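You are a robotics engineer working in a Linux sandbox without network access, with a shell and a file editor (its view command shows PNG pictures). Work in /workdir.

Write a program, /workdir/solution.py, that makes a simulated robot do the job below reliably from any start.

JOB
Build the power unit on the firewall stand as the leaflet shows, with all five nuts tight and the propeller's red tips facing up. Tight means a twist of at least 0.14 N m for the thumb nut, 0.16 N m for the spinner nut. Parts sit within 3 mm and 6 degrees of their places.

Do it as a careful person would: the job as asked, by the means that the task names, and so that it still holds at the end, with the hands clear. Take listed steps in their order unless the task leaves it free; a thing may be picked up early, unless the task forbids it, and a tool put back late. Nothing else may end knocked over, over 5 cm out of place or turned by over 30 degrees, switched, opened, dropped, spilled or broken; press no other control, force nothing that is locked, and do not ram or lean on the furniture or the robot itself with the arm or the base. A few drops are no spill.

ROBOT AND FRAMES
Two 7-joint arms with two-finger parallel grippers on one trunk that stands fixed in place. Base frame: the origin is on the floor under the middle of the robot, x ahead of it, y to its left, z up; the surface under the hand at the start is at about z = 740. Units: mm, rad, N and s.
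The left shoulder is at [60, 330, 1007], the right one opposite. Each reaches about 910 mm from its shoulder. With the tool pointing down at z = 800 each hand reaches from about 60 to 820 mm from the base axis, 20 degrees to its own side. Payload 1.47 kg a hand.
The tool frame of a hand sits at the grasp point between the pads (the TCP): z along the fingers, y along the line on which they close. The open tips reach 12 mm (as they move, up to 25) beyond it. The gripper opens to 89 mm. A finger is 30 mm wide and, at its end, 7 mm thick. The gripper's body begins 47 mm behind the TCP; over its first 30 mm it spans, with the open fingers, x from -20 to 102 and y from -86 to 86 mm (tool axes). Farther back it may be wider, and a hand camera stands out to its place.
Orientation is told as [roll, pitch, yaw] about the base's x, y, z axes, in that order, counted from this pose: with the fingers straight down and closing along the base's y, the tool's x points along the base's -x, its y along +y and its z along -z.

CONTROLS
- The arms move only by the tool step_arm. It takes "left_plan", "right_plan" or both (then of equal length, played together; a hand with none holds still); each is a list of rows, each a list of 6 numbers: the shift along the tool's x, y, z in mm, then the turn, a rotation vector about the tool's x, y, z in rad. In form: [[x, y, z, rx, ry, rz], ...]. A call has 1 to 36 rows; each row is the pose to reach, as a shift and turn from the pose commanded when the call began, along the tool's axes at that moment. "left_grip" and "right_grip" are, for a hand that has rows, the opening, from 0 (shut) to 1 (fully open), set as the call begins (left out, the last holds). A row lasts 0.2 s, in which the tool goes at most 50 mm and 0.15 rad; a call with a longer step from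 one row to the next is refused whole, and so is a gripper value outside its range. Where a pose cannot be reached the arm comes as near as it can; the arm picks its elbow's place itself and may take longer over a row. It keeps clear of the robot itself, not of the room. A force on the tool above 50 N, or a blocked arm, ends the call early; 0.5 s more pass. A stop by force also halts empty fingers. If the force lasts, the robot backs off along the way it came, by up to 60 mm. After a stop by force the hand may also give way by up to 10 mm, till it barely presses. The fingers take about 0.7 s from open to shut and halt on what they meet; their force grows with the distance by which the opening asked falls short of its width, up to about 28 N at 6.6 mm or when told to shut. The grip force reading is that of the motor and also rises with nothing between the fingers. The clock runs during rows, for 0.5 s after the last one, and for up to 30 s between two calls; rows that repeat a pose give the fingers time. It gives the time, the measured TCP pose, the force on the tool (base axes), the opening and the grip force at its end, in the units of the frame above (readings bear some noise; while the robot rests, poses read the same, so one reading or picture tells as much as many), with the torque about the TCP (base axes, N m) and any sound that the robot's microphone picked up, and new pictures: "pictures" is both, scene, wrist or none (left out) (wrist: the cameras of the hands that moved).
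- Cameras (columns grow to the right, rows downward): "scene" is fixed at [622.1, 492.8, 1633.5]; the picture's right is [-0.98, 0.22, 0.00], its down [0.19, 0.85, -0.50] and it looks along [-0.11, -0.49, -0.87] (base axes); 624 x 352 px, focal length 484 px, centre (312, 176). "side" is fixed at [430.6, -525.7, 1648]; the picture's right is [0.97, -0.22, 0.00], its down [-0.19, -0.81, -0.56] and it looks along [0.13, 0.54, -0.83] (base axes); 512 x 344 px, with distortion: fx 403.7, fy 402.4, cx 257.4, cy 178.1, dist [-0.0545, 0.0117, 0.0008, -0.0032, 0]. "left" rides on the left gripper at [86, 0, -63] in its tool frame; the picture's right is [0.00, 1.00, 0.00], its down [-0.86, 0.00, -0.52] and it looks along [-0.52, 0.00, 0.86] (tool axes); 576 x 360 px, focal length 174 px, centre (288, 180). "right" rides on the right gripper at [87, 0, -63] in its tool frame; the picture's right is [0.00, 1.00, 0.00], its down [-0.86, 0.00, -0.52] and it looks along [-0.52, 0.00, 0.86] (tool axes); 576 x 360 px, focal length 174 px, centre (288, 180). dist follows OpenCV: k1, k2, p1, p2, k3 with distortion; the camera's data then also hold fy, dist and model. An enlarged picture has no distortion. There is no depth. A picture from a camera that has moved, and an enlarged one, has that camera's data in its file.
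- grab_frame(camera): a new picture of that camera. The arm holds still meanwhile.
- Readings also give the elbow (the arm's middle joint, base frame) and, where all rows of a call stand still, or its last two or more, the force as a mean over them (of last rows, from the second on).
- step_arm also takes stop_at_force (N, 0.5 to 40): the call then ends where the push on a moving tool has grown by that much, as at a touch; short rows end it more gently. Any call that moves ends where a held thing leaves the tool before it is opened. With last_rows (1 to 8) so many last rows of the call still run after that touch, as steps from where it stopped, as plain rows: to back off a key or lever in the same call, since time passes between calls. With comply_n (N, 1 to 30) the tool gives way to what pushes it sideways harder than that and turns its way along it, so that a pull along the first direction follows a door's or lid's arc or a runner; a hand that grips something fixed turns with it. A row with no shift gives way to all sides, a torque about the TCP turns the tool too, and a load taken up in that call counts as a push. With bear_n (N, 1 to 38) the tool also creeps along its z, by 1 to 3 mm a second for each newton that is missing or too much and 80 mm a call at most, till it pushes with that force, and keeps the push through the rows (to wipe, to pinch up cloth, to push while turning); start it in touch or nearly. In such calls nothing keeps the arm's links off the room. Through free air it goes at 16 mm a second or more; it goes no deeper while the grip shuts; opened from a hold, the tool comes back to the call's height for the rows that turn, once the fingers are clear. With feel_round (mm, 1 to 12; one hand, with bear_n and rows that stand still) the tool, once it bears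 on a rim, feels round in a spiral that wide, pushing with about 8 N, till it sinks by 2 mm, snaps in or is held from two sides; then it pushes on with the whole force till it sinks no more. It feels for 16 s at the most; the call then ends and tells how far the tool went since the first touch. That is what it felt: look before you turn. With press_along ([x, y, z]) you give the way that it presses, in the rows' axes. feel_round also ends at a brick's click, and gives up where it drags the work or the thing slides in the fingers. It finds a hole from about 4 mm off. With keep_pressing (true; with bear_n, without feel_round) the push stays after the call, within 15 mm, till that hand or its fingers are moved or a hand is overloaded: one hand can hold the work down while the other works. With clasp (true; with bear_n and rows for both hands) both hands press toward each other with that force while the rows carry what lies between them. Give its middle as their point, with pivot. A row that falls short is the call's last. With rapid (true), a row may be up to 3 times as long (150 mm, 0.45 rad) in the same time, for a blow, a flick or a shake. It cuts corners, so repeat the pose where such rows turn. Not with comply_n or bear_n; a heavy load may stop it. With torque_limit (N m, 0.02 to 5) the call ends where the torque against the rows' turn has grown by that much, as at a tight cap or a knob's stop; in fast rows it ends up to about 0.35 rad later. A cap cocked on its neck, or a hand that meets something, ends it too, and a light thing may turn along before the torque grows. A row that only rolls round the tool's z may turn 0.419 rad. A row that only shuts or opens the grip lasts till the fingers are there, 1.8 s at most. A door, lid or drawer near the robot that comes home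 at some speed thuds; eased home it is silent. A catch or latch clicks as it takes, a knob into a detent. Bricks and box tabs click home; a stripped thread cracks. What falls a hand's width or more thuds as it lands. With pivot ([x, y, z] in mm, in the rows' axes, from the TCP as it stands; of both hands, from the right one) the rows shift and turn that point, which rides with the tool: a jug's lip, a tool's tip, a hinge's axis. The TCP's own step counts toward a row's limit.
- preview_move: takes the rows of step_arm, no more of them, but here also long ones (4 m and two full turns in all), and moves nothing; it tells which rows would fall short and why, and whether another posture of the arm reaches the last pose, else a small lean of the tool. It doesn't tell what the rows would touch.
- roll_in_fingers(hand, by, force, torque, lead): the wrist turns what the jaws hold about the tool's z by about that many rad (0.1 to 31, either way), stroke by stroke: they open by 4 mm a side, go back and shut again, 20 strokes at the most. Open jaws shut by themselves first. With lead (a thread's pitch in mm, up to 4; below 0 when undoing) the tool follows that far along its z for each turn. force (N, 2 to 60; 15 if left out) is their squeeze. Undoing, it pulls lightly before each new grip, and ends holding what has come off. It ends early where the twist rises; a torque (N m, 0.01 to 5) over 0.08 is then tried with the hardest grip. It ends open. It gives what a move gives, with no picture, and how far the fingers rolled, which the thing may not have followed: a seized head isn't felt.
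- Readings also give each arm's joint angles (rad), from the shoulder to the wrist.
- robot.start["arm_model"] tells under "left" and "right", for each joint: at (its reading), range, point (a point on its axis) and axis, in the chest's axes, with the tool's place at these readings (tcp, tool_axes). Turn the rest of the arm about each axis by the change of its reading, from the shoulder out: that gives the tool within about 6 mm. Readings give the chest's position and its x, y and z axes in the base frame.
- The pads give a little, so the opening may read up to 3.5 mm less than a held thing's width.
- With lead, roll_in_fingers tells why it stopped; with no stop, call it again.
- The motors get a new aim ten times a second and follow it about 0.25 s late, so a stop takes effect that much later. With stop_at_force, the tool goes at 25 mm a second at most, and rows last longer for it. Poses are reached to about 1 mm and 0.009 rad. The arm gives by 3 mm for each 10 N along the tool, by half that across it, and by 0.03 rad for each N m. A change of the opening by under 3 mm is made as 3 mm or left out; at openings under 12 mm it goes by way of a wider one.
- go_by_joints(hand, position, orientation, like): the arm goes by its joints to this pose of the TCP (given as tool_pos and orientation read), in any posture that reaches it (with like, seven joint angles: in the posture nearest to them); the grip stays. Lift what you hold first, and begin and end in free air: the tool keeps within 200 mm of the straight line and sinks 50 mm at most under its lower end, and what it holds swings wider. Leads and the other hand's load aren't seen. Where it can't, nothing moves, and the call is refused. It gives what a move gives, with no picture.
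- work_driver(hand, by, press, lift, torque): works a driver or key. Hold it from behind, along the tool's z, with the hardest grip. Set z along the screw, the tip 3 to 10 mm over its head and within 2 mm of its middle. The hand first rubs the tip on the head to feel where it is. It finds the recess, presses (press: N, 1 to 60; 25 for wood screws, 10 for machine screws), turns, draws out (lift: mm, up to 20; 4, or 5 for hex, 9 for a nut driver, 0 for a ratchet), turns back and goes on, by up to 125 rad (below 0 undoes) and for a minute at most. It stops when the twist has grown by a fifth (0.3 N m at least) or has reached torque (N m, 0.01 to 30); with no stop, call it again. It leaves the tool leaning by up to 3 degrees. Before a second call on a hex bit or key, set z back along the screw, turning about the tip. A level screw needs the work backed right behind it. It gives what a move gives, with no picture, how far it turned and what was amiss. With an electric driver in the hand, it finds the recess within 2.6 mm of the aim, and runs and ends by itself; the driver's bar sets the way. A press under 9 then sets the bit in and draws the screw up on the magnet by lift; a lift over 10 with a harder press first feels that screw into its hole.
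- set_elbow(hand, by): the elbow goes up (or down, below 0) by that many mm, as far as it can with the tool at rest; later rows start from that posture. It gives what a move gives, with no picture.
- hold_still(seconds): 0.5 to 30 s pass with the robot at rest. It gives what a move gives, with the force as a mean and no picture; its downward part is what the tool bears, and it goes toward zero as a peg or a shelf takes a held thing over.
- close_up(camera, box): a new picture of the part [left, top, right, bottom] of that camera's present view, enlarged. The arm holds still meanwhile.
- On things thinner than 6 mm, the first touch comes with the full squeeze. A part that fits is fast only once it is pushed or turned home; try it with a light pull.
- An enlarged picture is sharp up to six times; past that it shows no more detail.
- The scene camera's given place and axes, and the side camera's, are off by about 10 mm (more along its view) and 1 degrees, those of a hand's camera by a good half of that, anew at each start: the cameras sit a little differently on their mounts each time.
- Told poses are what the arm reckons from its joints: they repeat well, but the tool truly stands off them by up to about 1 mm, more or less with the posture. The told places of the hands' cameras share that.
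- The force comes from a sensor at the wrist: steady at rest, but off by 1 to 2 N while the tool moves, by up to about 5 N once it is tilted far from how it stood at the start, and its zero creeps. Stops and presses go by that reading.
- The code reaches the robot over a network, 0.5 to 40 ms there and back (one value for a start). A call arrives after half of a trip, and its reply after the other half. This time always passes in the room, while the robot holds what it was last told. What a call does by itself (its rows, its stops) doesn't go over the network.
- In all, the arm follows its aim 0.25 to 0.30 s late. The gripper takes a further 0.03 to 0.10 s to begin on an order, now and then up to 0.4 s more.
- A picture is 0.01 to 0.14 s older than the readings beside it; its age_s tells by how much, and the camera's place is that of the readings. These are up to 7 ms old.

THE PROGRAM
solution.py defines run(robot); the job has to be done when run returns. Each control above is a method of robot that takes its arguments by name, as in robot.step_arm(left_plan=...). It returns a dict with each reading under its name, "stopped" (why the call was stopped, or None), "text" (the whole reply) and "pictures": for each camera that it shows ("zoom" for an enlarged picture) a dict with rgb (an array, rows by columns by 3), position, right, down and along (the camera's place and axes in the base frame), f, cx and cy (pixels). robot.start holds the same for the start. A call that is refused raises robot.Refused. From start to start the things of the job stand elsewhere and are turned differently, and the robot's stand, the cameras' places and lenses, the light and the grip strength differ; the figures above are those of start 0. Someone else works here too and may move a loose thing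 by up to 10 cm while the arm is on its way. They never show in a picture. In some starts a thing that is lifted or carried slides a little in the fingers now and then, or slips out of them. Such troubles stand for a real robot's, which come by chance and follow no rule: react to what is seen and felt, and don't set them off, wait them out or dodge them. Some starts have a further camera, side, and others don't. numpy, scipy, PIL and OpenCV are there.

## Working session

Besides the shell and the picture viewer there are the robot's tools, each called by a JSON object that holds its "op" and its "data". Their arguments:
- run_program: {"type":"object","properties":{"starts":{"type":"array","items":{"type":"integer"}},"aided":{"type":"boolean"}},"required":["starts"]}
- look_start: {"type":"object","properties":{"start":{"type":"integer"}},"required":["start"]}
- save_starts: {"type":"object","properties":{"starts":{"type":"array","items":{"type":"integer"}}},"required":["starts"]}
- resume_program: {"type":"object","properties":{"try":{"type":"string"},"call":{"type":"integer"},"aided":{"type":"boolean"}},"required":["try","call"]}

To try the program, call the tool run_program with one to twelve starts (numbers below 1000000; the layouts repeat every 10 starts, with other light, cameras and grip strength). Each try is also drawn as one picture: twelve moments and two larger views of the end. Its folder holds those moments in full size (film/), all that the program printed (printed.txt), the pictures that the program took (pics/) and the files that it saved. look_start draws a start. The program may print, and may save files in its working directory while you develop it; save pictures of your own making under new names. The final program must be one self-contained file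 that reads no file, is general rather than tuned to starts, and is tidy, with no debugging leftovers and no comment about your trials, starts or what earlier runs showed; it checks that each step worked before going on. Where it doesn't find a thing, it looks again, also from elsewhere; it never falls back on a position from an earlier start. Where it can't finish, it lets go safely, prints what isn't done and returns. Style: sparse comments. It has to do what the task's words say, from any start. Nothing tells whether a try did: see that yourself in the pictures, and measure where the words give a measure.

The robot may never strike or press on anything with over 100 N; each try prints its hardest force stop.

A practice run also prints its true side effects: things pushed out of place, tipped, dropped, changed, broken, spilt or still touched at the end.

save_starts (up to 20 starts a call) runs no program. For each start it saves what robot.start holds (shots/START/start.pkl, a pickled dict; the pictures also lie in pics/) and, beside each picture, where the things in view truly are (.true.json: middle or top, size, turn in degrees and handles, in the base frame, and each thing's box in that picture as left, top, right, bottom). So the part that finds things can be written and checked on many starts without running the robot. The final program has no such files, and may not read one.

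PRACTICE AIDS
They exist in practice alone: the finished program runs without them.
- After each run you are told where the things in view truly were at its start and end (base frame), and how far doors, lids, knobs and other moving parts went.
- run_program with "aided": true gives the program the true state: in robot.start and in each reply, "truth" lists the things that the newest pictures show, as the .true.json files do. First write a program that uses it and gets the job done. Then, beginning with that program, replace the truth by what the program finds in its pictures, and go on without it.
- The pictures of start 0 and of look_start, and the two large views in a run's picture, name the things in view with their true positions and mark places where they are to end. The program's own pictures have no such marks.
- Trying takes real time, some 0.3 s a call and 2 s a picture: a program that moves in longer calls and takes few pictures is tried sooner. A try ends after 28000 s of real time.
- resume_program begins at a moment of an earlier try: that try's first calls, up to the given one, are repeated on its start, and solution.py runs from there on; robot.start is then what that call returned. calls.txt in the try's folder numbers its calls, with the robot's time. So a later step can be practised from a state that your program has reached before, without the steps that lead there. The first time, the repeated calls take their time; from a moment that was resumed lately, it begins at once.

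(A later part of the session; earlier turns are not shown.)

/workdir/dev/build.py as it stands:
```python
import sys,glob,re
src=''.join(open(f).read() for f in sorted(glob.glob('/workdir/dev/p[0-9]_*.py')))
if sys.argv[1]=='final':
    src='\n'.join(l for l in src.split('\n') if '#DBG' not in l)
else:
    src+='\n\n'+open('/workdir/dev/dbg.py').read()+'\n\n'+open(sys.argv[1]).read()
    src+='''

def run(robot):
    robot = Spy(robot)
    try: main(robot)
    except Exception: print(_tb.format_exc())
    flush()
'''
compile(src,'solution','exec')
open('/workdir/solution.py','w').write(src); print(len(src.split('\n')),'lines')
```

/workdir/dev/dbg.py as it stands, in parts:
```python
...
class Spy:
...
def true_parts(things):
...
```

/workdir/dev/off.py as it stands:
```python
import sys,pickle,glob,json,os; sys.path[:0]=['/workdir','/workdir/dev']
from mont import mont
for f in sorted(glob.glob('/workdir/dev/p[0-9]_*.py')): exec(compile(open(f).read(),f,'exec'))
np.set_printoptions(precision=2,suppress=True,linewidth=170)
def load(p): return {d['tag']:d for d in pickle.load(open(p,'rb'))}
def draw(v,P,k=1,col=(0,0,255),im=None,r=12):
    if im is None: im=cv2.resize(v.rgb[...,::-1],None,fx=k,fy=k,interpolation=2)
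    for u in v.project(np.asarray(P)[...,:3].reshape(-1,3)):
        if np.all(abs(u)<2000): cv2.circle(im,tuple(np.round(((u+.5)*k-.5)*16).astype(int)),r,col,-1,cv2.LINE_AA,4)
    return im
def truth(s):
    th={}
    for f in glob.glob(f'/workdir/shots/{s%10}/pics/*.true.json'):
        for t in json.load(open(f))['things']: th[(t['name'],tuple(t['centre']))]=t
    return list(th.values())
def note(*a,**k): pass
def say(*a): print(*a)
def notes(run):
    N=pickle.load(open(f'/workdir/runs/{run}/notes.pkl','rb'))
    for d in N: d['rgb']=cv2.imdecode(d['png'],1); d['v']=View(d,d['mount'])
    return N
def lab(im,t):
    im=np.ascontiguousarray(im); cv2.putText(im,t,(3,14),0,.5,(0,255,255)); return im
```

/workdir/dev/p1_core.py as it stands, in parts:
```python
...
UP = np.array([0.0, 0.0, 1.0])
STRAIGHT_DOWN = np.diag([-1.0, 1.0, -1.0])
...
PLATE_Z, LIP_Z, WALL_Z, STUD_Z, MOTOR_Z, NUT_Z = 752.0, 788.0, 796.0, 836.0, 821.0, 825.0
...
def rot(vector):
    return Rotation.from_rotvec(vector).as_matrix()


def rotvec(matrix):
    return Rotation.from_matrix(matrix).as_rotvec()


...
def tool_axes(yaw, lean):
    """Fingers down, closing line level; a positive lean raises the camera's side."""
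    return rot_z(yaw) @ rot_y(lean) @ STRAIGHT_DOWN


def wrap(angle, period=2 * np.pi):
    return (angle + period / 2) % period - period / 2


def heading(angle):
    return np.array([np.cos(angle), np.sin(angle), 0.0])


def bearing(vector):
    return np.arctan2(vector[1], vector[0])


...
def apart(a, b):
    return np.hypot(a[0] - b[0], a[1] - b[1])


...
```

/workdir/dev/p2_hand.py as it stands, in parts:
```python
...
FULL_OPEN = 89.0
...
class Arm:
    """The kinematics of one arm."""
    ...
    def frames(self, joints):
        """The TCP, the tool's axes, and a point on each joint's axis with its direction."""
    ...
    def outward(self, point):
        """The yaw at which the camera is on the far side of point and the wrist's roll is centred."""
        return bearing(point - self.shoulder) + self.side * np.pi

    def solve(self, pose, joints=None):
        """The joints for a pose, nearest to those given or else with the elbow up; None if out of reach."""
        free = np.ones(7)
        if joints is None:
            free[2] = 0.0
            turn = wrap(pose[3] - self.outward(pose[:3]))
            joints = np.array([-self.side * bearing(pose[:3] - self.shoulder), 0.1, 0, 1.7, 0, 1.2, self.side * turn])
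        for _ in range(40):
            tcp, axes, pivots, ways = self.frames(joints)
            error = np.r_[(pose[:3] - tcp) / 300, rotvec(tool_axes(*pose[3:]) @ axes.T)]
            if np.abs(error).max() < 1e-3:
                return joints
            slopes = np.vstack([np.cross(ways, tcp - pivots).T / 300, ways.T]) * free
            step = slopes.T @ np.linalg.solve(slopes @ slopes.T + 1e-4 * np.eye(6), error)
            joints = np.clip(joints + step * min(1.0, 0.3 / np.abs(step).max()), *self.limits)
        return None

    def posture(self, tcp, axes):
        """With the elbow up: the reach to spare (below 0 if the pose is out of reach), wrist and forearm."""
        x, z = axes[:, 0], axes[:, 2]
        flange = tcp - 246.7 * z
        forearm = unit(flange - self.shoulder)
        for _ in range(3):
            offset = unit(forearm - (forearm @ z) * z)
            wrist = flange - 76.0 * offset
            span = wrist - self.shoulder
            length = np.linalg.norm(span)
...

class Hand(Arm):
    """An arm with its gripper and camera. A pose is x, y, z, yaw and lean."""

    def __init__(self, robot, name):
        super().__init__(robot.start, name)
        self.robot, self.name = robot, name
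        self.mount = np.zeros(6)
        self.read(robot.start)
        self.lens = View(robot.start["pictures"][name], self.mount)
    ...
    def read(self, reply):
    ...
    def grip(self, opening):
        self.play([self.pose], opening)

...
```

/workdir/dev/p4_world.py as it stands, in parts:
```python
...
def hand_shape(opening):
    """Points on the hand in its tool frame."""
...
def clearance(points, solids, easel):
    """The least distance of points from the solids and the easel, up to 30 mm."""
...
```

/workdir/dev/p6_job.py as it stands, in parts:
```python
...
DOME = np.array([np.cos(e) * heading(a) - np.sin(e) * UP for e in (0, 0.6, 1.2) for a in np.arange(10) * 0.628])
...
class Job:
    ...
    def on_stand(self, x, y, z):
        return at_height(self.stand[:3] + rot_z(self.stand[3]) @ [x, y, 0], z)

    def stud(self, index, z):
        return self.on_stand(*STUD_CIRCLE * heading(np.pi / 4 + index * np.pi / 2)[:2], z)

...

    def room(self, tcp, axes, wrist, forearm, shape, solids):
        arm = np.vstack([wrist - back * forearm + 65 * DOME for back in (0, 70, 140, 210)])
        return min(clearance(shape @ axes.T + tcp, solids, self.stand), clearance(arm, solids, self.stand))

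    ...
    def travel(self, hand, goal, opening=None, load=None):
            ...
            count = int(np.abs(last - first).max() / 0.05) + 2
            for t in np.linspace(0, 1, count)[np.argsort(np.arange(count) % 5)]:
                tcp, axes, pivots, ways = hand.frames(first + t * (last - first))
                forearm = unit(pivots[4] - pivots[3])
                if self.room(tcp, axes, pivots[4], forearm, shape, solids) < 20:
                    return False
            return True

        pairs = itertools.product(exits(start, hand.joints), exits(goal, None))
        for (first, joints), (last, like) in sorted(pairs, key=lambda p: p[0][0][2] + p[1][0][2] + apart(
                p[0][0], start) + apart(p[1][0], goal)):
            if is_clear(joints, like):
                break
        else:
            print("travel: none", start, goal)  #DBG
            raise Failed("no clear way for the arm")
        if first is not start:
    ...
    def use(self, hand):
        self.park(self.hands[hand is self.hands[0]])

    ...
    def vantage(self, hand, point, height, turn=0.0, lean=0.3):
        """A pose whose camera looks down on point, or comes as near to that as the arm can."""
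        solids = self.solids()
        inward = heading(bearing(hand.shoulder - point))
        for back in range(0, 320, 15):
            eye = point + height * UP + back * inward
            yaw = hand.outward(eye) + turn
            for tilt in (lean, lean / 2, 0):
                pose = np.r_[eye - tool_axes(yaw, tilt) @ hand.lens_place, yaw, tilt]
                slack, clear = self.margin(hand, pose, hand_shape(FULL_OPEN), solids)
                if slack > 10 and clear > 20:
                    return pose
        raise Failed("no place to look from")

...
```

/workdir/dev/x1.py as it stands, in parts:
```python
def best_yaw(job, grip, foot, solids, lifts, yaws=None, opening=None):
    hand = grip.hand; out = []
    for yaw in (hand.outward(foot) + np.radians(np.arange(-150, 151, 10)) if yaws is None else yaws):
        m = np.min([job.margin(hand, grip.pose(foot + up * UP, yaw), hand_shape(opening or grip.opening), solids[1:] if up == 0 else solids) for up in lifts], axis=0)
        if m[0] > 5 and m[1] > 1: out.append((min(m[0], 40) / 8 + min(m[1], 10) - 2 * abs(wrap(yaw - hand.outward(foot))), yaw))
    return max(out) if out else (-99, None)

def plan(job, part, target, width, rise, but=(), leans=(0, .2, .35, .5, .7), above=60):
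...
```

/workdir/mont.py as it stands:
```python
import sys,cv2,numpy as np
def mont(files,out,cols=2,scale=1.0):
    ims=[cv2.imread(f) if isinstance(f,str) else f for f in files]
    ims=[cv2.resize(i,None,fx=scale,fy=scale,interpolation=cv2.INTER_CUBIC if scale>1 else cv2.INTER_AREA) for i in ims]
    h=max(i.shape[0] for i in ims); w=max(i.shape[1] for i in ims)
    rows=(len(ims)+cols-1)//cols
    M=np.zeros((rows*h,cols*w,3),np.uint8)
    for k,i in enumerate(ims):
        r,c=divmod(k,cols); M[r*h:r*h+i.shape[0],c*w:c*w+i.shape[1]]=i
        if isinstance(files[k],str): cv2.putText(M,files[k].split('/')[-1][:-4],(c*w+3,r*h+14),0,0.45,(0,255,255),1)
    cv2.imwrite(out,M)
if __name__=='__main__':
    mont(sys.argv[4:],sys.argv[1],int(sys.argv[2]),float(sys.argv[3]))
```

```bash
cd /workdir/dev; python3 - <<'E'
s=open('p2_hand.py').read()
a=s.index('    def solve(self'); b=s.index('class Hand(Arm)')
new='''    def solve(self, pose, joints=None):
        """The joints for a pose, nearest to those given or else with the elbow up; None if out of reach."""
        goal, free = tool_axes(*pose[3:]), np.ones(7)
        if np.linalg.norm(pose[:3] - 246.7 * goal[:, 2] - self.shoulder) > 722:
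            return None
        if joints is None:
            free[2] = 0.0
            turn = wrap(pose[3] - self.outward(pose[:3]))
            joints = np.array([-self.side * bearing(pose[:3] - self.shoulder), 0.1, 0, 1.7, 0, 1.2, self.side * turn])
        for _ in range(20):
            tcp, axes, pivots, ways = self.frames(joints)
            error = np.r_[(pose[:3] - tcp) / 300, rotvec(goal @ axes.T)]
            if np.abs(error).max() < 1e-3:
                return joints
            slopes = np.vstack([np.cross(ways, tcp - pivots).T / 300, ways.T]) * free
            step = slopes.T @ np.linalg.solve(slopes @ slopes.T + 1e-4 * np.eye(6), error)
            joints = np.clip(joints + step * min(1.0, 0.35 / np.abs(step).max()), *self.limits)
        return None

    def slack(self, joints, wrist):
        """How far the arm is from being stretched or at a joint's end, roughly in mm."""
        ends = min((joints - self.limits[0]).min(), (self.limits[1] - joints).min())
        return min(646.0 - np.linalg.norm(wrist - self.shoulder), 150 * (ends - 0.05))


'''
open('p2_hand.py','w').write(s[:a]+new+s[b:])

s=open('p6_job.py').read()
a=s.index('    def room(self'); b=s.index('        pairs = ')
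new='''    def room(self, hand, joints, shape, solids):
        """Slack and clearance of a posture; shape: points of the hand and its load in the tool frame."""
        tcp, axes, pivots, _ = hand.frames(joints)
        arm = np.vstack([pivots[4] + t * (pivots[3] - pivots[4]) + 65 * DOME for t in (0, 0.2, 0.4, 0.6)])
        return hand.slack(joints, pivots[4]), min(
            clearance(shape @ axes.T + tcp, solids, self.stand), clearance(arm, solids, self.stand))

    def margin(self, hand, poses, shape, solids, joints=None):
        """The least slack and clearance along poses."""
        least = np.array([99.0, 99.0])
        for pose in poses:
            before, joints = joints, hand.solve(pose, joints)
            if joints is None or (before is not None and np.abs(joints - before).max() > 0.7):
                return -np.ones(2)
            least = np.minimum(least, self.room(hand, joints, shape, solids))
            if least.min() < 0:
                break
        return least

    def travel(self, hand, goal, opening=None, load=None):
        """Takes the hand to a pose: straight up, over by its joints and straight down, as low as is clear."""
        start, solids = hand.pose, self.solids()
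        shape = hand_shape(hand.opening if opening is None else max(opening, hand.opening))
        shape = shape if load is None else np.vstack([shape, load])

        def exits(pose, joints):
            """Poses in a clear straight line from pose, each with its joints."""
            if joints is None:
                return []
            inward = heading(bearing(hand.shoulder - pose[:3]))
            least = min(self.room(hand, joints, shape, solids)[1], 12) - 2
            found = [(pose, joints)]
            for way in (UP, UP + 0.4 * inward, UP + 1.2 * inward):
                last = joints
                for length in range(15, 250, 15):
                    out = pose + np.r_[length * way, 0, 0]
                    last = hand.solve(out, last)
                    if last is None or out[2] > 1060 or self.room(hand, last, shape, solids)[1] < least:
                        break
                    if length % 45 == 0:
                        found.append((out, last))
            return found

        def is_clear(first, last):
            count = int(np.abs(last - first).max() / 0.05) + 2
            order = np.linspace(0, 1, count)[np.argsort(np.arange(count) % 5)]
            return all(self.room(hand, first + t * (last - first), shape, solids)[1] > 20 for t in order)

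'''
s=s[:a]+new+s[b:]
s=s.replace('exits(goal, None))','exits(goal, hand.solve(goal)))').replace('self.margin(hand, pose, hand_shape(FULL_OPEN), solids)','self.margin(hand, [pose], hand_shape(FULL_OPEN), solids)')
open('p6_job.py','w').write(s)
s=open('x1.py').read()
s=s.replace("m = np.min([job.margin(hand, grip.pose(foot + up * UP, yaw), hand_shape(opening or grip.opening), solids[1:] if up == 0 else solids) for up in lifts], axis=0)","m = job.margin(hand, [grip.pose(foot + up * UP, yaw) for up in lifts[::-1]], hand_shape(opening or grip.opening), solids)")
open('x1.py','w').write(s)
E
cat > fake.py <<'E'
# a kinematic stand-in for the robot, to shake out errors in the planning code
from off import *
class Fake:
    class Refused(Exception): pass
    def __init__(s,n):
        s.start=pickle.load(open(f'/workdir/shots/{n}/start.pkl','rb')); s.st=dict(s.start); s.start['truth']=truth(n)
        s.arms={h:Arm(s.start,h) for h in('left','right')}
    def set(s,h,q):
        t,R,_,_=s.arms[h].frames(q); s.st=dict(s.st); s.st[h+'_tool_pos']=t; s.st[h+'_orientation']=Rotation.from_matrix(R@STRAIGHT_DOWN).as_euler('xyz'); s.st[h+'_joint angles']=q
    def go_by_joints(s,hand,position,orientation,like): s.set(hand,np.array(like)); return s.st
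    def step_arm(s,**k):
        for h in s.arms:
            if h+'_plan' in k:
                q=np.array(s.st[h+'_joint angles']); t,R,_,_=s.arms[h].frames(q); assert len(k[h+'_plan'])<=36
                for r in k[h+'_plan']:
                    A=R@rot(r[3:]); q2=s.arms[h].solve(np.r_[t+R@r[:3],bearing(A[:,1])-np.pi/2,np.arctan2(A[2,0],-A[2,2])],q)
                    if q2 is None: print('SHORT')
                    else: q=q2
                s.set(h,q)
                if h+'_grip' in k: s.st[h+'_opening']=89*k[h+'_grip']
        return s.st
    def close_up(s,camera,box): return dict(pictures=dict(zoom=s.start['pictures'][camera]))
    def grab_frame(s,camera): return s.start
E
cat > t_fake.py <<'E'
from fake import *
import time
exec(open('dbg.py').read()); exec(open('x1.py').read())
for n,st in ((0,(690,0)),(6,(740,0))):
    r=Spy(Fake(n)); job=Job(r); job.parts=true_parts(r.start['truth']); job.stand=np.r_[st,0,0.]
    t0=time.time()
    for hand in job.hands[::-1]:
        job.use(hand)
        for turn, lean, height in ((2.1, 0.0, 220), (1.1, 0.1, 200), (0.0, 0.1, 290), (0.0, 0.6, 190),(-1.1, 0.1, 200), (-2.1, 0.0, 220)):
            p=job.vantage(hand, job.on_stand(0,0,WALL_Z), height, -turn * hand.side, lean); print(p,time.time()-t0)
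            job.travel(hand,p,FULL_OPEN)
    for i in range(4):
        target = job.stud(i, WALL_Z)
        part = min((p for p in job.parts if p.kind == 'standoff'), key=lambda p: apart(p.foot, target) + 3 * max(0, p.foot[0] - 750))
        g, y0, y1 = plan(job, part, target, 14, 11, [i]); print(g.hand.name,g.lean,y0,y1,time.time()-t0)
        job.use(g.hand); job.travel(g.hand, g.pose(part.foot + 45 * UP, y0), g.opening); job.parts.remove(part)
        job.travel(g.hand, g.pose(job.stud(i, STUD_Z + 14), y1))
E
python3 t_fake.py | grep -v swing; python3 build.py x1.py
```

```text
[683.54  86.98 953.7    0.56   0.  ] 0.03787088394165039
[691.46  79.44 925.42   1.56   0.1 ] 0.06918907165527344
[ 619.86   37.33 1015.42    2.66    0.1 ] 0.11177706718444824
[658.46  17.12 885.97   2.66   0.6 ] 0.14593505859375
[624.92 -45.57 925.42   3.76   0.1 ] 0.18540668487548828
[613.77 -44.27 953.7    4.76   0.  ] 0.24367833137512207
[683.41 -86.78 952.23  -0.56   0.  ] 0.33206939697265625
[691.55 -79.07 923.97  -1.56   0.1 ] 0.37258195877075195
[ 620.24  -37.25 1013.97   -2.66    0.1 ] 0.4164011478424072
[659.41 -16.73 884.88  -2.66   0.6 ] 0.4535398483276367
[625.16  45.27 923.97  -3.76   0.1 ] 0.4969441890716553
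[613.66  44.05 952.23  -4.76   0.  ] 0.5574431419372559
left 0.35 2.769422890345838 2.737466449574948 1.9784305095672607
left 0 2.3428974016047963 2.6864402462114434 4.0593743324279785
right 0 -2.9221232275986524 -2.6864402462114434 5.740600109100342
left 0.5 2.249336642833982 2.635794933393536 7.218640089035034
[689.9  107.66 953.4    0.59   0.  ] 0.03101038932800293
[710.69  92.79 925.09   1.59   0.1 ] 0.0643460750579834
[ 667.93   34.08 1015.09    2.69    0.1 ] 0.1037299633026123
[707.3   14.98 885.55   2.69   0.6 ] 0.13533926010131836
[649.95 -35.67 925.09   3.79   0.1 ] 0.17534422874450684
[626.03 -27.15 953.4    4.79   0.  ] 0.2290172576904297
[ 691.28 -107.68  951.87   -0.59    0.  ] 0.3118314743041992
[711.44 -93.78 923.46  -1.59   0.1 ] 0.35380125045776367
[ 667.39  -35.19 1013.46   -2.69    0.1 ] 0.3953976631164551
[707.56 -15.69 883.65  -2.69   0.6 ] 0.4341268539428711
[648.71  35.64 923.46  -3.79   0.1 ] 0.4817230701446533
[625.36  28.3  951.87  -4.79   0.  ] 0.5387835502624512
left 0.5 2.800372513072053 2.7628263225537624 1.6682467460632324
left 0.2 2.589215782200045 2.7179426308643357 3.496134042739868
right 0.2 -2.936204308588218 -2.717681943401054 5.08021879196167
right 0.5 -2.28186626456699 -2.7625873212753587 6.517557859420776
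826 lines
```

{"op": "run_program", "data": {"starts": [0,6], "aided": true}}

```text
start 0: the program ran to its end; ended at 141 s after 128 calls; force stops 0; side effects: none; picture: runs/008_start0/film.png
truly, at the start (base frame, mm): speed controller middle [534.0, 211.0, 747.0], turned 26.0 degrees; standoff middle [447.0, -150.0, 752.0], turned 146.0 degrees; standoff middle [589.0, -212.0, 752.0], turned 147.0 degrees; standoff middle [475.0, 168.0, 752.0], turned 7.0 degrees; standoff middle [431.0, -51.0, 752.0], turned -56.0 degrees; outrunner motor middle [747.0, -180.0, 786.0], turned -107.0 degrees; round cowl middle [697.0, 182.0, 784.0], turned 29.0 degrees; propeller driver middle [740.0, -323.0, 745.0], turned 77.0 degrees; wooden propeller middle [630.0, -275.0, 768.0], turned -90.0 degrees; propeller washer middle [501.0, -96.0, 758.0], turned -90.0 degrees; thumb nut middle [443.0, -110.0, 746.0], turned 97.0 degrees; thumb nut middle [549.0, 129.0, 749.0], turned 2.0 degrees; thumb nut middle [361.0, -31.0, 746.0], turned -170.0 degrees; thumb nut middle [392.0, 131.0, 746.0], turned 23.0 degrees; spinner nut middle [623.0, -164.0, 752.0], turned 12.0 degrees; peg board middle [525.0, 0.0, 749.0], turned -90.0 degrees
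truly, at the end (base frame, mm): speed controller middle [534.0, 211.0, 747.0], turned 26.0 degrees; standoff middle [732.0, -42.0, 808.0], turned 174.0 degrees; standoff middle [648.0, -42.0, 808.0], turned 117.0 degrees; standoff middle [733.0, 42.0, 808.0], turned -2.0 degrees; standoff middle [647.0, 42.0, 808.0], turned -38.0 degrees; outrunner motor middle [747.0, -180.0, 786.0], turned -107.0 degrees; round cowl middle [697.0, 182.0, 784.0], turned 29.0 degrees; propeller driver middle [740.0, -323.0, 745.0], turned 77.0 degrees; wooden propeller middle [630.0, -275.0, 768.0], turned -90.0 degrees; propeller washer middle [501.0, -96.0, 758.0], turned -90.0 degrees; thumb nut middle [443.0, -110.0, 746.0], turned 97.0 degrees; thumb nut middle [549.0, 129.0, 749.0], turned 2.0 degrees; thumb nut middle [361.0, -31.0, 746.0], turned -170.0 degrees; thumb nut middle [392.0, 131.0, 746.0], turned 23.0 degrees; spinner nut middle [623.0, -164.0, 752.0], turned 12.0 degrees; main wheel middle [515.0, -361.0, 771.0], turned -90.0 degrees
 83s] held [ 0.28 -0.88  0.15] -0.281 0.833
[73 83s] stand [-0.23  0.23 -0.96  0.  ] 0.89
[76 85s]   in [ 0.5 -0.3 -2.5] [0.3 0.2 0.3] None
[77 86s]   in [ 0.3 -0.2 -4.9] [0.2 0.1 0.1] None
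[78 86s]   in [ 0.4 -0.1 -6.2] [0.3 0.2 0.2] None
[79 87s]   in [ 0.  -0.2 -8.5] [0.  0.2 0.4] None
[80 89s]   in [  0.2  -0.6 -43.1] [-0.2  0.2  2.9] None
[82 91s] plan right 0 -2.922 -2.685
[83 95s] swing left [-0.3   0.6  -0.1  -6.29  0.  ] [ 0. -0. -0.  0. -0. -0. -0.] 1.21 None
[85 98s] swing right [ 0.    0.2  -0.26 -0.   -0.  ] [-0.01  0.    0.01 -0.   -0.    0.    0.  ] 0.903 None
[87 99s] seen standoff [ 0.83 -0.83 -0.26] 1.0
[89 100s] down [-0.63 -0.17 -0.56] None [ 0.2  0.3 -0.4]
[90 102s] shut 14.0 27.9 [-0.4  0.4 -0.3] [-0.53 -0.17 -0.46]
[91 103s] up 14.0 [ 0.   0.2 -0.8] None
[92 105s] swing right [ 0.17 -0.92 -0.5  -0.   -0.  ] [-0.01  0.    0.02 -0.01 -0.01  0.01  0.01] 0.755 None
[94 107s] held [-0.16  1.4   0.65] 0.178 0.865
[95 107s] stand [-0.2  -0.43  0.45 -0.  ] 0.931
[98 109s]   in [-0.1  0.  -2.7] [0.  0.1 0. ] None
[99 109s]   in [ 0.2  0.2 -2.9] [-0.5 -0.1  2.5] None
[100 110s]   in [ 0.8  0.3 -3. ] [-1.8 -0.8  5.5] None
[101 111s]   in [ 1.2  0.5 -3. ] [-2.3 -1.1  6.7] None
[102 112s]   in [  1.2   1.6 -14.4] [ 0.8  0.6 -0.1] stopped in row 1 (right hand): the force on the tool changed by as much as was asked; the commanded pose now lies on the row's line, as far along as the tool got
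[104 114s] plan left 0.5 2.249 2.636
[105 118s] swing right [-0.4 -0.4 -0.2  0.   0. ] [ 0.01 -0.   -0.01  0.   -0.   -0.   -0.  ] 1.193 None
[107 121s] swing left [ 0.    0.21 -0.3  -6.28 -0.  ] [ 0.01  0.   -0.01 -0.    0.01  0.   -0.01] 1.214 None
[109 122s] seen standoff [-0.29  0.51 -0.16] 0.906
[111 124s] down [0.49 0.9  0.1 ] None [-0.5  0.4 -0.3]
[112 125s] shut 12.8 28.1 [-0.25  0.03 -0.22] [ 0.39  0.   -0.1 ]
[113 126s] up 12.8 [-0.2 -0.2 -0.6] None
[114 128s] swing left [ 0.14 -0.21  0.3  -6.29  0.  ] [ 0.01  0.   -0.01  0.    0.01 -0.   -0.01] 0.862 None
[116 130s] held [ 0.49 -0.9   0.97] 0.131 0.802
[117 130s] stand [-0.4  -0.06  0.35  0.  ] 0.512
[120 132s]   in [ 0.  -0.5 -2.1] [0.6 0.  0.5] None
[121 133s]   in [ 0.7 -0.3 -4.1] [ 1.4 -0.6  0.4] None
[122 133s]   in [ 0.4 -0.4 -5.2] [ 2.6 -0.9  1.2] None
[123 134s]   in [ 0.5 -0.1 -8.1] [ 4.  -1.3  0.8] None
[124 136s]   in [  0.5   0.  -43.8] [ 3.4 -0.9  2.5] None
[127 140s] swing left [-0.3  -0.4   0.4  -6.28  0.01] [ 0.   -0.01 -0.    0.    0.   -0.    0.  ] 1.282 None
[128 141s] real 268.515

start 6: the program ran to its end; ended at 138 s after 126 calls; force stops 0; side effects: none; picture: runs/008_start6/film.png
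truly, at the start (base frame, mm): speed controller middle [574.0, 212.0, 747.0], turned 58.0 degrees; standoff middle [485.0, 68.0, 752.0], turned 161.0 degrees; standoff middle [428.0, 97.0, 752.0], turned 58.0 degrees; standoff middle [627.0, -212.0, 752.0], turned 78.0 degrees; standoff middle [654.0, 119.0, 752.0], turned -26.0 degrees; outrunner motor middle [794.0, -151.0, 786.0], turned 4.0 degrees; round cowl middle [734.0, 241.0, 784.0], turned 107.0 degrees; propeller driver middle [519.0, -158.0, 745.0], turned -7.0 degrees; wooden propeller middle [661.0, -285.0, 768.0], turned -92.0 degrees; propeller washer middle [551.0, -96.0, 758.0], turned -90.0 degrees; thumb nut middle [556.0, -49.0, 754.0], turned 36.0 degrees; thumb nut middle [494.0, -37.0, 746.0], turned 2.0 degrees; thumb nut middle [431.0, 33.0, 746.0], turned -154.0 degrees; thumb nut middle [424.0, -106.0, 746.0], turned -99.0 degrees; spinner nut middle [694.0, -191.0, 752.0], turned 19.0 degrees; peg board middle [575.0, 0.0, 749.0], turned -90.0 degrees
truly, at the end (base frame, mm): speed controller middle [574.0, 212.0, 747.0], turned 58.0 degrees; standoff middle [698.0, 43.0, 808.0], turned -179.0 degrees; standoff middle [782.0, -43.0, 808.0], turned 43.0 degrees; standoff middle [628.0, -211.0, 752.0], turned 80.0 degrees; standoff middle [782.0, 42.0, 808.0], turned -29.0 degrees; outrunner motor middle [794.0, -151.0, 786.0], turned 4.0 degrees; round cowl middle [734.0, 241.0, 784.0], turned 107.0 degrees; propeller driver middle [519.0, -158.0, 745.0], turned -7.0 degrees; wooden propeller middle [661.0, -285.0, 768.0], turned -92.0 degrees; propeller washer middle [551.0, -96.0, 758.0], turned -90.0 degrees; thumb nut middle [556.0, -49.0, 754.0], turned 36.0 degrees; thumb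 nut middle [494.0, -37.0, 746.0], turned 2.0 degrees; thumb nut middle [431.0, 33.0, 746.0], turned -154.0 degrees; thumb nut middle [424.0, -106.0, 746.0], turned -99.0 degrees; spinner nut middle [694.0, -191.0, 752.0], turned 19.0 degrees; main wheel middle [565.0, -361.0, 771.0], turned -90.0 degrees
1 -0.2  0.2] None
[78 87s]   in [ 0.1 -0.3 -5.9] [ 0.1 -0.1 -0.2] None
[79 88s]   in [ 0.  -0.7 -8.5] [ 0.   0.  -0.2] None
[80 91s]   in [  0.9  -0.3 -44.7] [-0.2 -0.2  1.4] None
[82 93s] plan right 0.2 -2.936 -2.718
[83 96s] swing left [ 0.    0.1   0.2  -6.28  0.  ] [ 0.    0.   -0.    0.   -0.   -0.    0.01] 1.224 None
[85 99s] swing right [-0.12  0.31 -0.05  0.   -0.  ] [-0.02  0.    0.01 -0.   -0.    0.   -0.  ] 0.917 None
[87 101s] seen standoff [-2.39 -0.41 -0.18] 1.0
[89 103s] down [ 0.67  0.32 -0.05] None [-1.  -0.1  0.1]
[90 104s] shut 12.8 28.0 [-0.4  0.2  0.3] [ 0.37  0.22 -0.15]
[91 105s] up 0.0 [-0.5  0.1 -0.1] stopped in row 2 (right hand): the held thing left the tool; the commanded pose is now the measured one
[92 107s] swing right [-0.13  0.79 -0.39 -0.    0.  ] [-0.   -0.    0.    0.   -0.01 -0.01  0.01] 0.775 None
[94 108s] held [2.93 3.5  0.55] -0.009 0.042
[95 108s] stand [-0.13  0.01  0.35 -0.  ] 0.89
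[98 110s]   in [ 0.  -0.4 -2.6] [-0.6  0.  -0.3] None
[99 110s]   in [ 0.1 -0.2 -4.6] [-0.3 -0.1 -0.1] None
[100 111s]   in [ 0.1 -0.3 -6.8] [-0.5  0.3 -0.3] None
[101 112s]   in [ 0.2 -0.1 -8.5] [-0.1 -0.1  0.1] None
[102 113s]   in [ -0.3  -0.4 -14.1] [-1.1 -0.6  1. ] stopped in row 1 (right hand): the force on the tool changed by as much as was asked; the commanded pose now lies on the row's line, as far along as the tool got
[104 116s] plan right 0.5 -2.282 -2.762
[105 119s] swing right [-0.42 -0.38 -0.2  -0.   -0.  ] [-0.01 -0.    0.    0.   -0.03  0.    0.02] 1.055 None
[107 120s] seen standoff [-2.09  0.05 -0.09] 0.76
[109 122s] down [ 0.37 -0.23 -0.3 ] None [-1.  -0.3 -0.7]
[110 123s] shut 13.6 28.1 [-1.1 -0.3 -0.7] [ 0.27 -0.23 -0.4 ]
[111 124s] up 13.6 [-1.  -0.2 -1.3] None
[112 126s] swing right [-0.08  0.38 -0.71  0.   -0.  ] [-0.01  0.01  0.01 -0.01 -0.    0.01  0.  ] 1.118 None
[114 127s] held [-0.68 -0.82  0.33] 0.246 0.833
[115 127s] stand [0.62 0.14 0.42 0.  ] 0.622
[118 129s]   in [ 0.   0.1 -1.8] [0.  0.1 0.7] None
[119 130s]   in [ 0.1  0.2 -1.9] [-0.6 -0.1  3.1] None
[120 130s]   in [ 0.4 -0.1 -1.9] [-1.8 -1.2  4.9] None
[121 131s]   in [ 0.3  0.4 -1.9] [-1.3 -0.9  6.5] None
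[122 134s]   in [ -0.2   1.4 -44.3] [1.6 2.4 1.8] stopped in row 2 (right hand): the force on the tool changed by as much as was asked; the commanded pose now lies on the row's line, as far along as the tool got
[125 138s] swing right [-0.4   0.    0.    0.01  0.01] [ 0.01 -0.   -0.01  0.   -0.01 -0.    0.  ] 1.318 None
[126 138s] real 263.278
```

```bash
cd /workdir; for s in 0 6; do grep -v swing runs/008_start$s/printed.txt | cut -c1-150 | head -48; done; head -30 runs/008_start0/calls.txt | tr '\n' ';'
```

```text
calib left 6 [-2.99 -1.64 -0.63] [-0.04  0.25  0.9 ] [690.     0.47  -0.     0.  ] 0.8733862959285005
calib right 6 [2.85 7.39 0.52] [ 0.04  0.09 -0.17] [691.5   -0.13   0.     0.  ] 0.876278118609407
[40 47s] plan left 0.35 2.769 2.738
[45 56s] seen standoff [-0.56  0.94 -0.2 ] 0.948
[47 58s] down [0.28 1.86 0.21] None [-0.1  0.7 -0.4]
[48 59s] shut 13.2 28.2 [0.1 0.  0. ] [0.18 0.46 0.31]
[49 60s] up 13.2 [-0.2  0.3 -0.8] None
[52 64s] held [-0.91 -0.91  0.17] 0.104 0.75
[53 64s] stand [ 0.1  -0.08  0.59 -0.  ] 0.672
[56 65s]   in [-0.3  0.  -2.2] [0.  0.3 0.3] None
[57 66s]   in [-0.3 -0.2 -2.6] [-0.8  0.4  2.8] None
[58 67s]   in [-0.2 -0.2 -2.9] [-1.5  0.8  4.3] None
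[59 68s]   in [-0.1 -0.2 -7.9] [-0.5  0.3  0.1] None
[60 70s]   in [ -0.6  -0.5 -44.3] [-0.3  0.6  2.3] None
[62 72s] plan left 0 2.343 2.687
[65 77s] seen standoff [-0.27 -0.05 -0.25] 1.0
[67 79s] down [0.67 0.25 0.44] None [-0.1  0.3 -0.3]
[68 80s] shut 13.5 27.8 [-0.2  0.2  0. ] [0.57 0.25 0.54]
[69 80s] up 13.5 [-0.3  0.3 -0.7] None
[72 83s] held [ 0.28 -0.88  0.15] -0.281 0.833
[73 83s] stand [-0.23  0.23 -0.96  0.  ] 0.89
[76 85s]   in [ 0.5 -0.3 -2.5] [0.3 0.2 0.3] None
[77 86s]   in [ 0.3 -0.2 -4.9] [0.2 0.1 0.1] None
[78 86s]   in [ 0.4 -0.1 -6.2] [0.3 0.2 0.2] None
[79 87s]   in [ 0.  -0.2 -8.5] [0.  0.2 0.4] None
[80 89s]   in [  0.2  -0.6 -43.1] [-0.2  0.2  2.9] None
[82 91s] plan right 0 -2.922 -2.685
[87 99s] seen standoff [ 0.83 -0.83 -0.26] 1.0
[89 100s] down [-0.63 -0.17 -0.56] None [ 0.2  0.3 -0.4]
[90 102s] shut 14.0 27.9 [-0.4  0.4 -0.3] [-0.53 -0.17 -0.46]
[91 103s] up 14.0 [ 0.   0.2 -0.8] None
[94 107s] held [-0.16  1.4   0.65] 0.178 0.865
[95 107s] stand [-0.2  -0.43  0.45 -0.  ] 0.931
[98 109s]   in [-0.1  0.  -2.7] [0.  0.1 0. ] None
[99 109s]   in [ 0.2  0.2 -2.9] [-0.5 -0.1  2.5] None
[100 110s]   in [ 0.8  0.3 -3. ] [-1.8 -0.8  5.5] None
[101 111s]   in [ 1.2  0.5 -3. ] [-2.3 -1.1  6.7] None
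[102 112s]   in [  1.2   1.6 -14.4] [ 0.8  0.6 -0.1] stopped in row 1 (right hand): the force on the tool changed by as much as was asked; the command
[104 114s] plan left 0.5 2.249 2.636
[109 122s] seen standoff [-0.29  0.51 -0.16] 0.906
[111 124s] down [0.49 0.9  0.1 ] None [-0.5  0.4 -0.3]
[112 125s] shut 12.8 28.1 [-0.25  0.03 -0.22] [ 0.39  0.   -0.1 ]
[113 126s] up 12.8 [-0.2 -0.2 -0.6] None
[116 130s] held [ 0.49 -0.9   0.97] 0.131 0.802
[117 130s] stand [-0.4  -0.06  0.35  0.  ] 0.512
[120 132s]   in [ 0.  -0.5 -2.1] [0.6 0.  0.5] None
[121 133s]   in [ 0.7 -0.3 -4.1] [ 1.4 -0.6  0.4] None
[122 133s]   in [ 0.4 -0.4 -5.2] [ 2.6 -0.9  1.2] None
calib left 6 [-0.97 -5.92 -5.1 ] [ 0.15  0.5  -0.09] [739.29  -0.57  -0.     0.  ] 0.8635912698412699
calib right 6 [-0.18 -2.21 -3.  ] [-0.08  0.51  0.09] [738.05  -0.     0.     0.  ] 0.8057517658930373
[40 47s] plan left 0.5 2.8 2.762
[45 56s] seen standoff [-0.37 -0.86 -0.21] 0.938
[47 58s] down [-0.73  0.3  -1.  ] None [ 1.  -1.   1.7]
[48 59s] shut 13.9 28.1 [ 1.1 -0.8  1.7] [-0.83  0.4  -1.  ]
[49 60s] up 13.9 [ 1.2 -0.9  1.4] None
[52 63s] held [-0.55  0.7   0.59] 0.243 0.854
[53 63s] stand [-0.19 -0.    0.2  -0.  ] 0.724
[56 65s]   in [ 0.2 -0.1 -1.8] [-0.1  0.   0.4] None
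[57 66s]   in [ 0.5 -0.1 -1.8] [-0.6  0.4  2.7] None
[58 67s]   in [-0.1  0.  -6.7] [-0.2 -0.3  0.1] None
[59 67s]   in [-0.2  0.4 -8.1] [ 0.  -0.1  0.5] None
[60 69s]   in [ -0.2  -0.3 -43.4] [-0.3 -0.1  2.5] None
[62 72s] plan left 0.2 2.589 2.717
[65 76s] seen standoff [-0.39 -0.2  -0.23] 1.0
[67 78s] down [-0.56  0.31 -0.75] None [ 0.2 -0.3  0.7]
[68 79s] shut 13.3 27.9 [ 0.5 -0.4  0.8] [-0.06 -0.19 -0.55]
[69 80s] up 13.3 [ 0.3 -0.4  0.6] None
[72 83s] held [1.21 0.36 0.51] -0.26 0.792
[73 83s] stand [0.13 0.05 0.04 0.  ] 0.899
[76 85s]   in [ 0.  -0.2 -2.6] [0.1 0.  0. ] None
[77 86s]   in [ 0.2 -0.6 -4.7] [ 0.1 -0.2  0.2] None
[78 87s]   in [ 0.1 -0.3 -5.9] [ 0.1 -0.1 -0.2] None
[79 88s]   in [ 0.  -0.7 -8.5] [ 0.   0.  -0.2] None
[80 91s]   in [  0.9  -0.3 -44.7] [-0.2 -0.2  1.4] None
[82 93s] plan right 0.2 -2.936 -2.718
[87 101s] seen standoff [-2.39 -0.41 -0.18] 1.0
[89 103s] down [ 0.67  0.32 -0.05] None [-1.  -0.1  0.1]
[90 104s] shut 12.8 28.0 [-0.4  0.2  0.3] [ 0.37  0.22 -0.15]
[91 105s] up 0.0 [-0.5  0.1 -0.1] stopped in row 2 (right hand): the held thing left the tool; the commanded pose is now the measured one
[94 108s] held [2.93 3.5  0.55] -0.009 0.042
[95 108s] stand [-0.13  0.01  0.35 -0.  ] 0.89
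[98 110s]   in [ 0.  -0.4 -2.6] [-0.6  0.  -0.3] None
[99 110s]   in [ 0.1 -0.2 -4.6] [-0.3 -0.1 -0.1] None
[100 111s]   in [ 0.1 -0.3 -6.8] [-0.5  0.3 -0.3] None
[101 112s]   in [ 0.2 -0.1 -8.5] [-0.1 -0.1  0.1] None
[102 113s]   in [ -0.3  -0.4 -14.1] [-1.1 -0.6  1. ] stopped in row 1 (right hand): the force on the tool changed by as much as was asked; the command
[104 116s] plan right 0.5 -2.282 -2.762
[107 120s] seen standoff [-2.09  0.05 -0.09] 0.76
[109 122s] down [ 0.37 -0.23 -0.3 ] None [-1.  -0.3 -0.7]
[110 123s] shut 13.6 28.1 [-1.1 -0.3 -0.7] [ 0.27 -0.23 -0.4 ]
[111 124s] up 13.6 [-1.  -0.2 -1.3] None
[114 127s] held [-0.68 -0.82  0.33] 0.246 0.833
[115 127s] stand [0.62 0.14 0.42 0.  ] 0.622
[118 129s]   in [ 0.   0.1 -1.8] [0.  0.1 0.7] None
[119 130s]   in [ 0.1  0.2 -1.9] [-0.6 -0.1  3.1] None
[120 130s]   in [ 0.4 -0.1 -1.9] [-1.8 -1.2  4.9] None
1 3.9 s go_by_joints;2 4.8 s step_arm;3 7.2 s go_by_joints;4 8.2 s step_arm;5 8.2 s close_up;6 10.1 s go_by_joints;7 11.0 s step_arm;8 11.0 s close_up;9 13.2 s go_by_joints;10 14.2 s step_arm;11 14.2 s close_up;12 16.2 s go_by_joints;13 17.2 s step_arm;14 17.2 s close_up;15 19.4 s go_by_joints;16 20.3 s step_arm;17 20.3 s close_up;18 22.2 s go_by_joints;19 23.2 s step_arm;20 23.2 s close_up;21 26.7 s go_by_joints;22 27.6 s step_arm;23 30.9 s go_by_joints;24 31.8 s step_arm;25 31.8 s close_up;26 33.7 s go_by_joints;27 34.6 s step_arm;28 34.6 s close_up;29 36.8 s go_by_joints;30 37.8 s step_arm;
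```

```bash
cd /workdir/dev; cat > shown.py <<'E'
from off import *
run,tags,cols,k=sys.argv[1],sys.argv[2].split(','),int(sys.argv[3]),float(sys.argv[4])
lo,hi=(int(sys.argv[5]),int(sys.argv[6])) if len(sys.argv)>5 else (0,99999)
ims=[]
for d in notes(run):
    if (d['tag'] in tags or tags==['all']) and lo<=d['n']<=hi:
        im=draw(d['v'],d['pts'] if d.get('pts') is not None else np.zeros((0,3)),1)
        ims.append(lab(cv2.resize(im,None,fx=k,fy=k,interpolation=cv2.INTER_AREA),f"{d['n']} {d['tag']} {d.get('kind','')} {d.get('share',0):.2f}"))
mont(ims,'/tmp/m.png',cols); print(len(ims))
E
python3 shown.py 008_start0 face,stand,hover 4 0.75
```

```text
16
```

View /tmp/m.png

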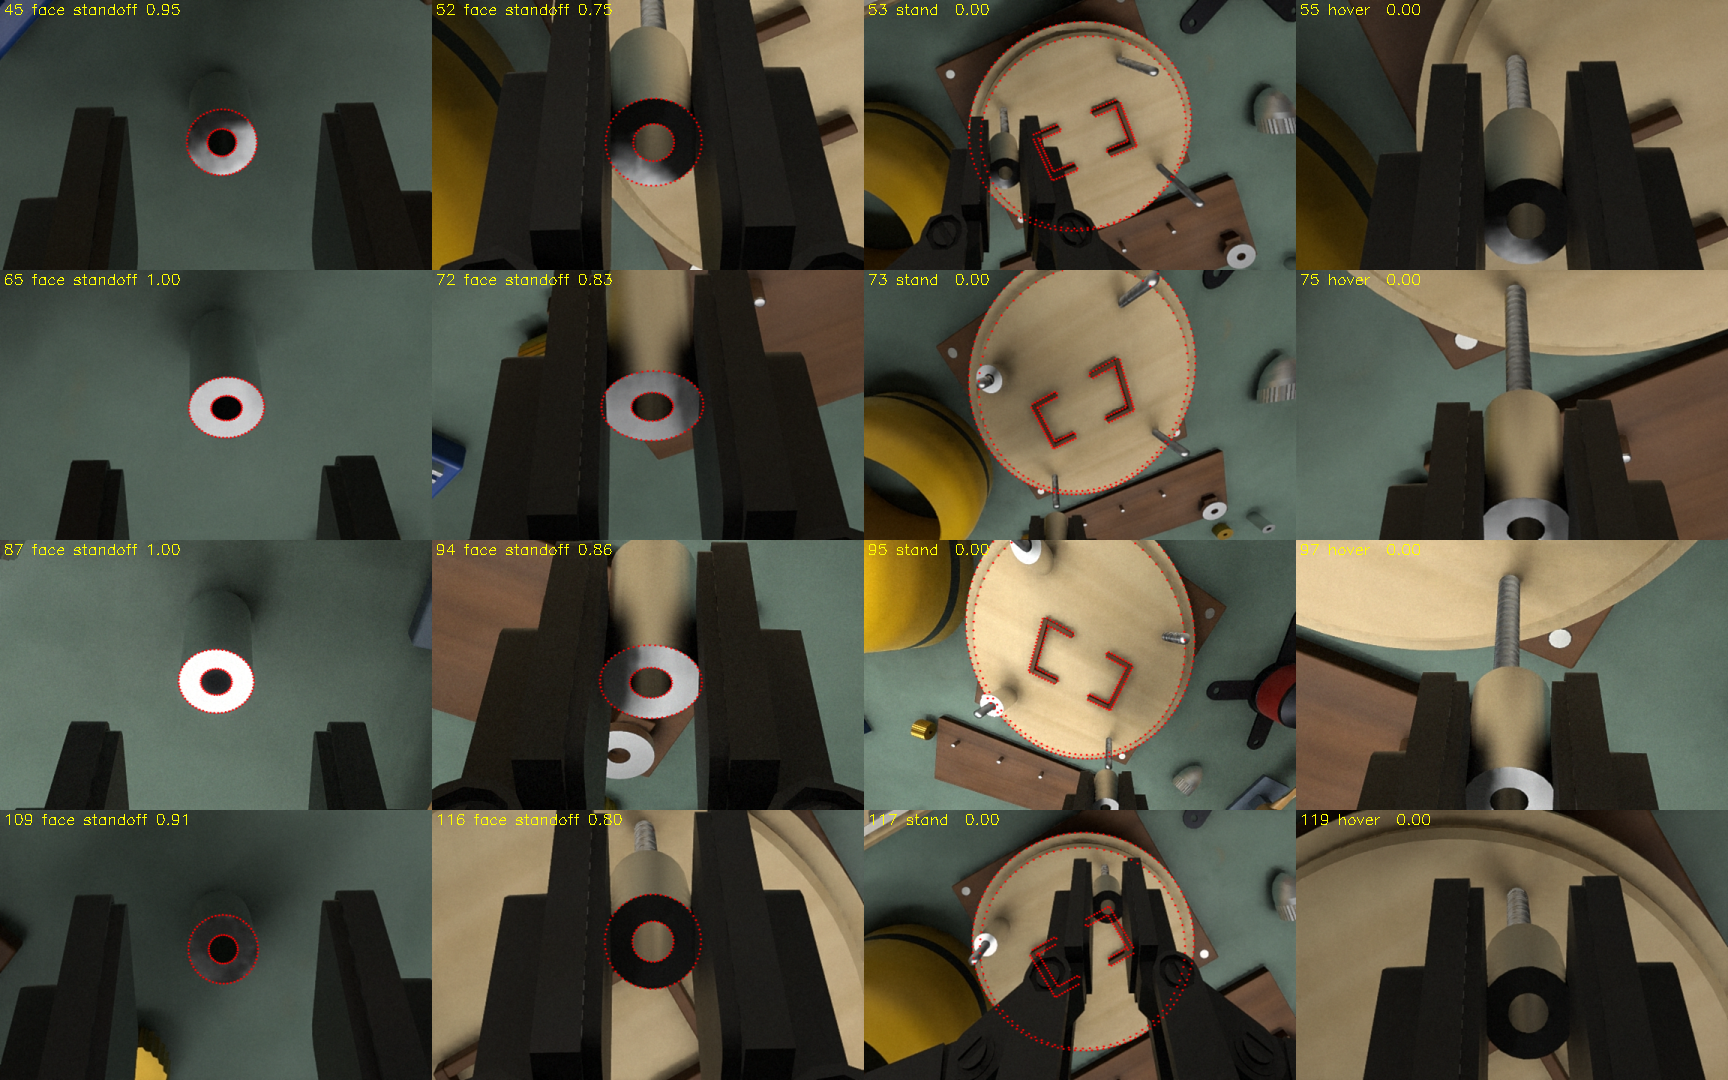

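```bash
cd /workdir/dev; python3 - <<'E'
from off import *
L=load('/workdir/runs/006_start0/log.pkl'); print(list(L))
for s in range(10):
    print(s,[(t['name'][:12],[int(c) for c in t['centre'][:2]],int(t['yaw']),int(t['tilt'])) for t in truth(s) if t['name'] in('wooden propeller','round cowl','outrunner motor','speed controller','spinner nut')])
print([t for t in truth(0) if t['name'] in ('round cowl','wooden propeller')])
E
```

```text
['a0_w', 'a0_stand', 'a0_motor', 'a1_w', 'a1_stand', 'a1_motor', 'a2_w', 'a2_stand', 'a3_w', 'a3_stand', 'a3_motor', 'a4_w', 'a4_stand', 'a5_w', 'a5_stand', 'a6_w', 'a6_stand', 'b0_w', 'b0_stand', 'b1_w', 'b1_stand', 'b1_cowl', 'b1_motor', 'b2_w', 'b2_stand', 'b2_motor', 'b2_spin', 'b2_prop', 'b2_hub', 'b3_w', 'b3_stand', 'b3_motor', 'b3_spin', 'b4_w', 'b4_stand', 'b4_peg', 'b4_washer', 'c0_w', 'c0_stand', 'c0_motor', 'c0_spin', 'c0_cowl', 'c0_washer', 'c0_hub', 'c1_w', 'c1_stand', 'c1_motor', 'c1_spin', 'c1_washer', 'c1_so', 'c1_nut', 'c1_hub', 'c2_w', 'c2_stand', 'c2_motor', 'c2_spin', 'c2_hub', 'c2_drv', 'l0_w', 'l0_stand', 'l0_cowl', 'l0_esc', 'l1_w', 'l1_stand', 'l1_cowl', 'l1_esc']
0 [('speed contro', [534, 211], 26, 0), ('outrunner mo', [747, -180], -107, 0), ('round cowl', [697, 182], 29, 0), ('wooden prope', [630, -275], -90, 0), ('spinner nut', [623, -164], 12, 107)]
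1 [('speed contro', [403, 79], -70, 0), ('outrunner mo', [746, -227], -180, 0), ('round cowl', [708, 149], -86, 0), ('wooden prope', [556, -340], -85, 0), ('spinner nut', [426, -169], -18, 107)]
2 [('speed contro', [542, 259], -164, 0), ('outrunner mo', [798, -177], 95, 0), ('round cowl', [737, 247], -14, 0), ('wooden prope', [598, -274], -95, 0), ('spinner nut', [617, -213], 43, 107)]
3 [('speed contro', [440, 121], 79, 0), ('outrunner mo', [720, -225], -90, 0), ('round cowl', [683, 168], -7, 0), ('wooden prope', [631, -338], -88, 0), ('spinner nut', [449, -226], 150, 107)]
4 [('speed contro', [472, 192], -89, 0), ('outrunner mo', [668, -216], 178, 0), ('round cowl', [657, 167], -96, 0), ('wooden prope', [555, -339], -96, 0), ('spinner nut', [422, -147], 74, 107)]
5 [('speed contro', [435, -73], -42, 0), ('outrunner mo', [669, -219], -100, 0), ('round cowl', [726, 134], 89, 0), ('wooden prope', [546, -320], -90, 0), ('spinner nut', [556, -240], -96, 107)]
6 [('speed contro', [574, 212], 58, 0), ('outrunner mo', [794, -151], 4, 0), ('round cowl', [734, 241], 107, 0), ('wooden prope', [661, -285], -92, 0), ('spinner nut', [694, -191], 19, 107)]
7 [('speed contro', [569, 127], -171, 0), ('outrunner mo', [720, -215], -27, 0), ('round cowl', [704, 217], 90, 0), ('wooden prope', [632, -324], -89, 0), ('spinner nut', [523, -248], 178, 107)]
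8 [('speed contro', [538, 130], -14, 0), ('outrunner mo', [692, -228], -86, 0), ('round cowl', [696, 141], -91, 0), ('wooden prope', [636, -351], -89, 0), ('spinner nut', [545, -252], -77, 107)]
9 [('speed contro', [520, 15], 9, 0), ('outrunner mo', [729, -325], -89, 0), ('round cowl', [726, 41], -89, 0), ('wooden prope', [628, -430], -89, 0), ('spinner nut', [430, -338], -84, 107)]
[{'name': 'round cowl', 'centre': [697.0, 182.0, 784.0], 'size': [157.0, 154.0, 88.0], 'yaw': 29.0, 'tilt': 0, 'foot_top_z': [740.0, 828.0], 'box': [250, 195, 305, 252]}, {'name': 'wooden propeller', 'centre': [630.0, -275.0, 768.0], 'size': [26.0, 280.0, 12.0], 'yaw': -90.0, 'tilt': 0, 'foot_top_z': [762.0, 774.0], 'box': [79, 161, 137, 241]}]
```

```bash
cd /workdir/dev; python3 - <<'E'
from off import *
L=load('/workdir/runs/006_start0/log.pkl')
mont([lab(L[t]['rgb'][...,::-1],t) for t in ['l0_esc','l1_esc','l0_cowl','c0_motor','c2_motor','b2_prop','c2_hub','c2_spin','c1_nut']],'/tmp/m.png',3,0.9)
E
```

```text
(no output)
```

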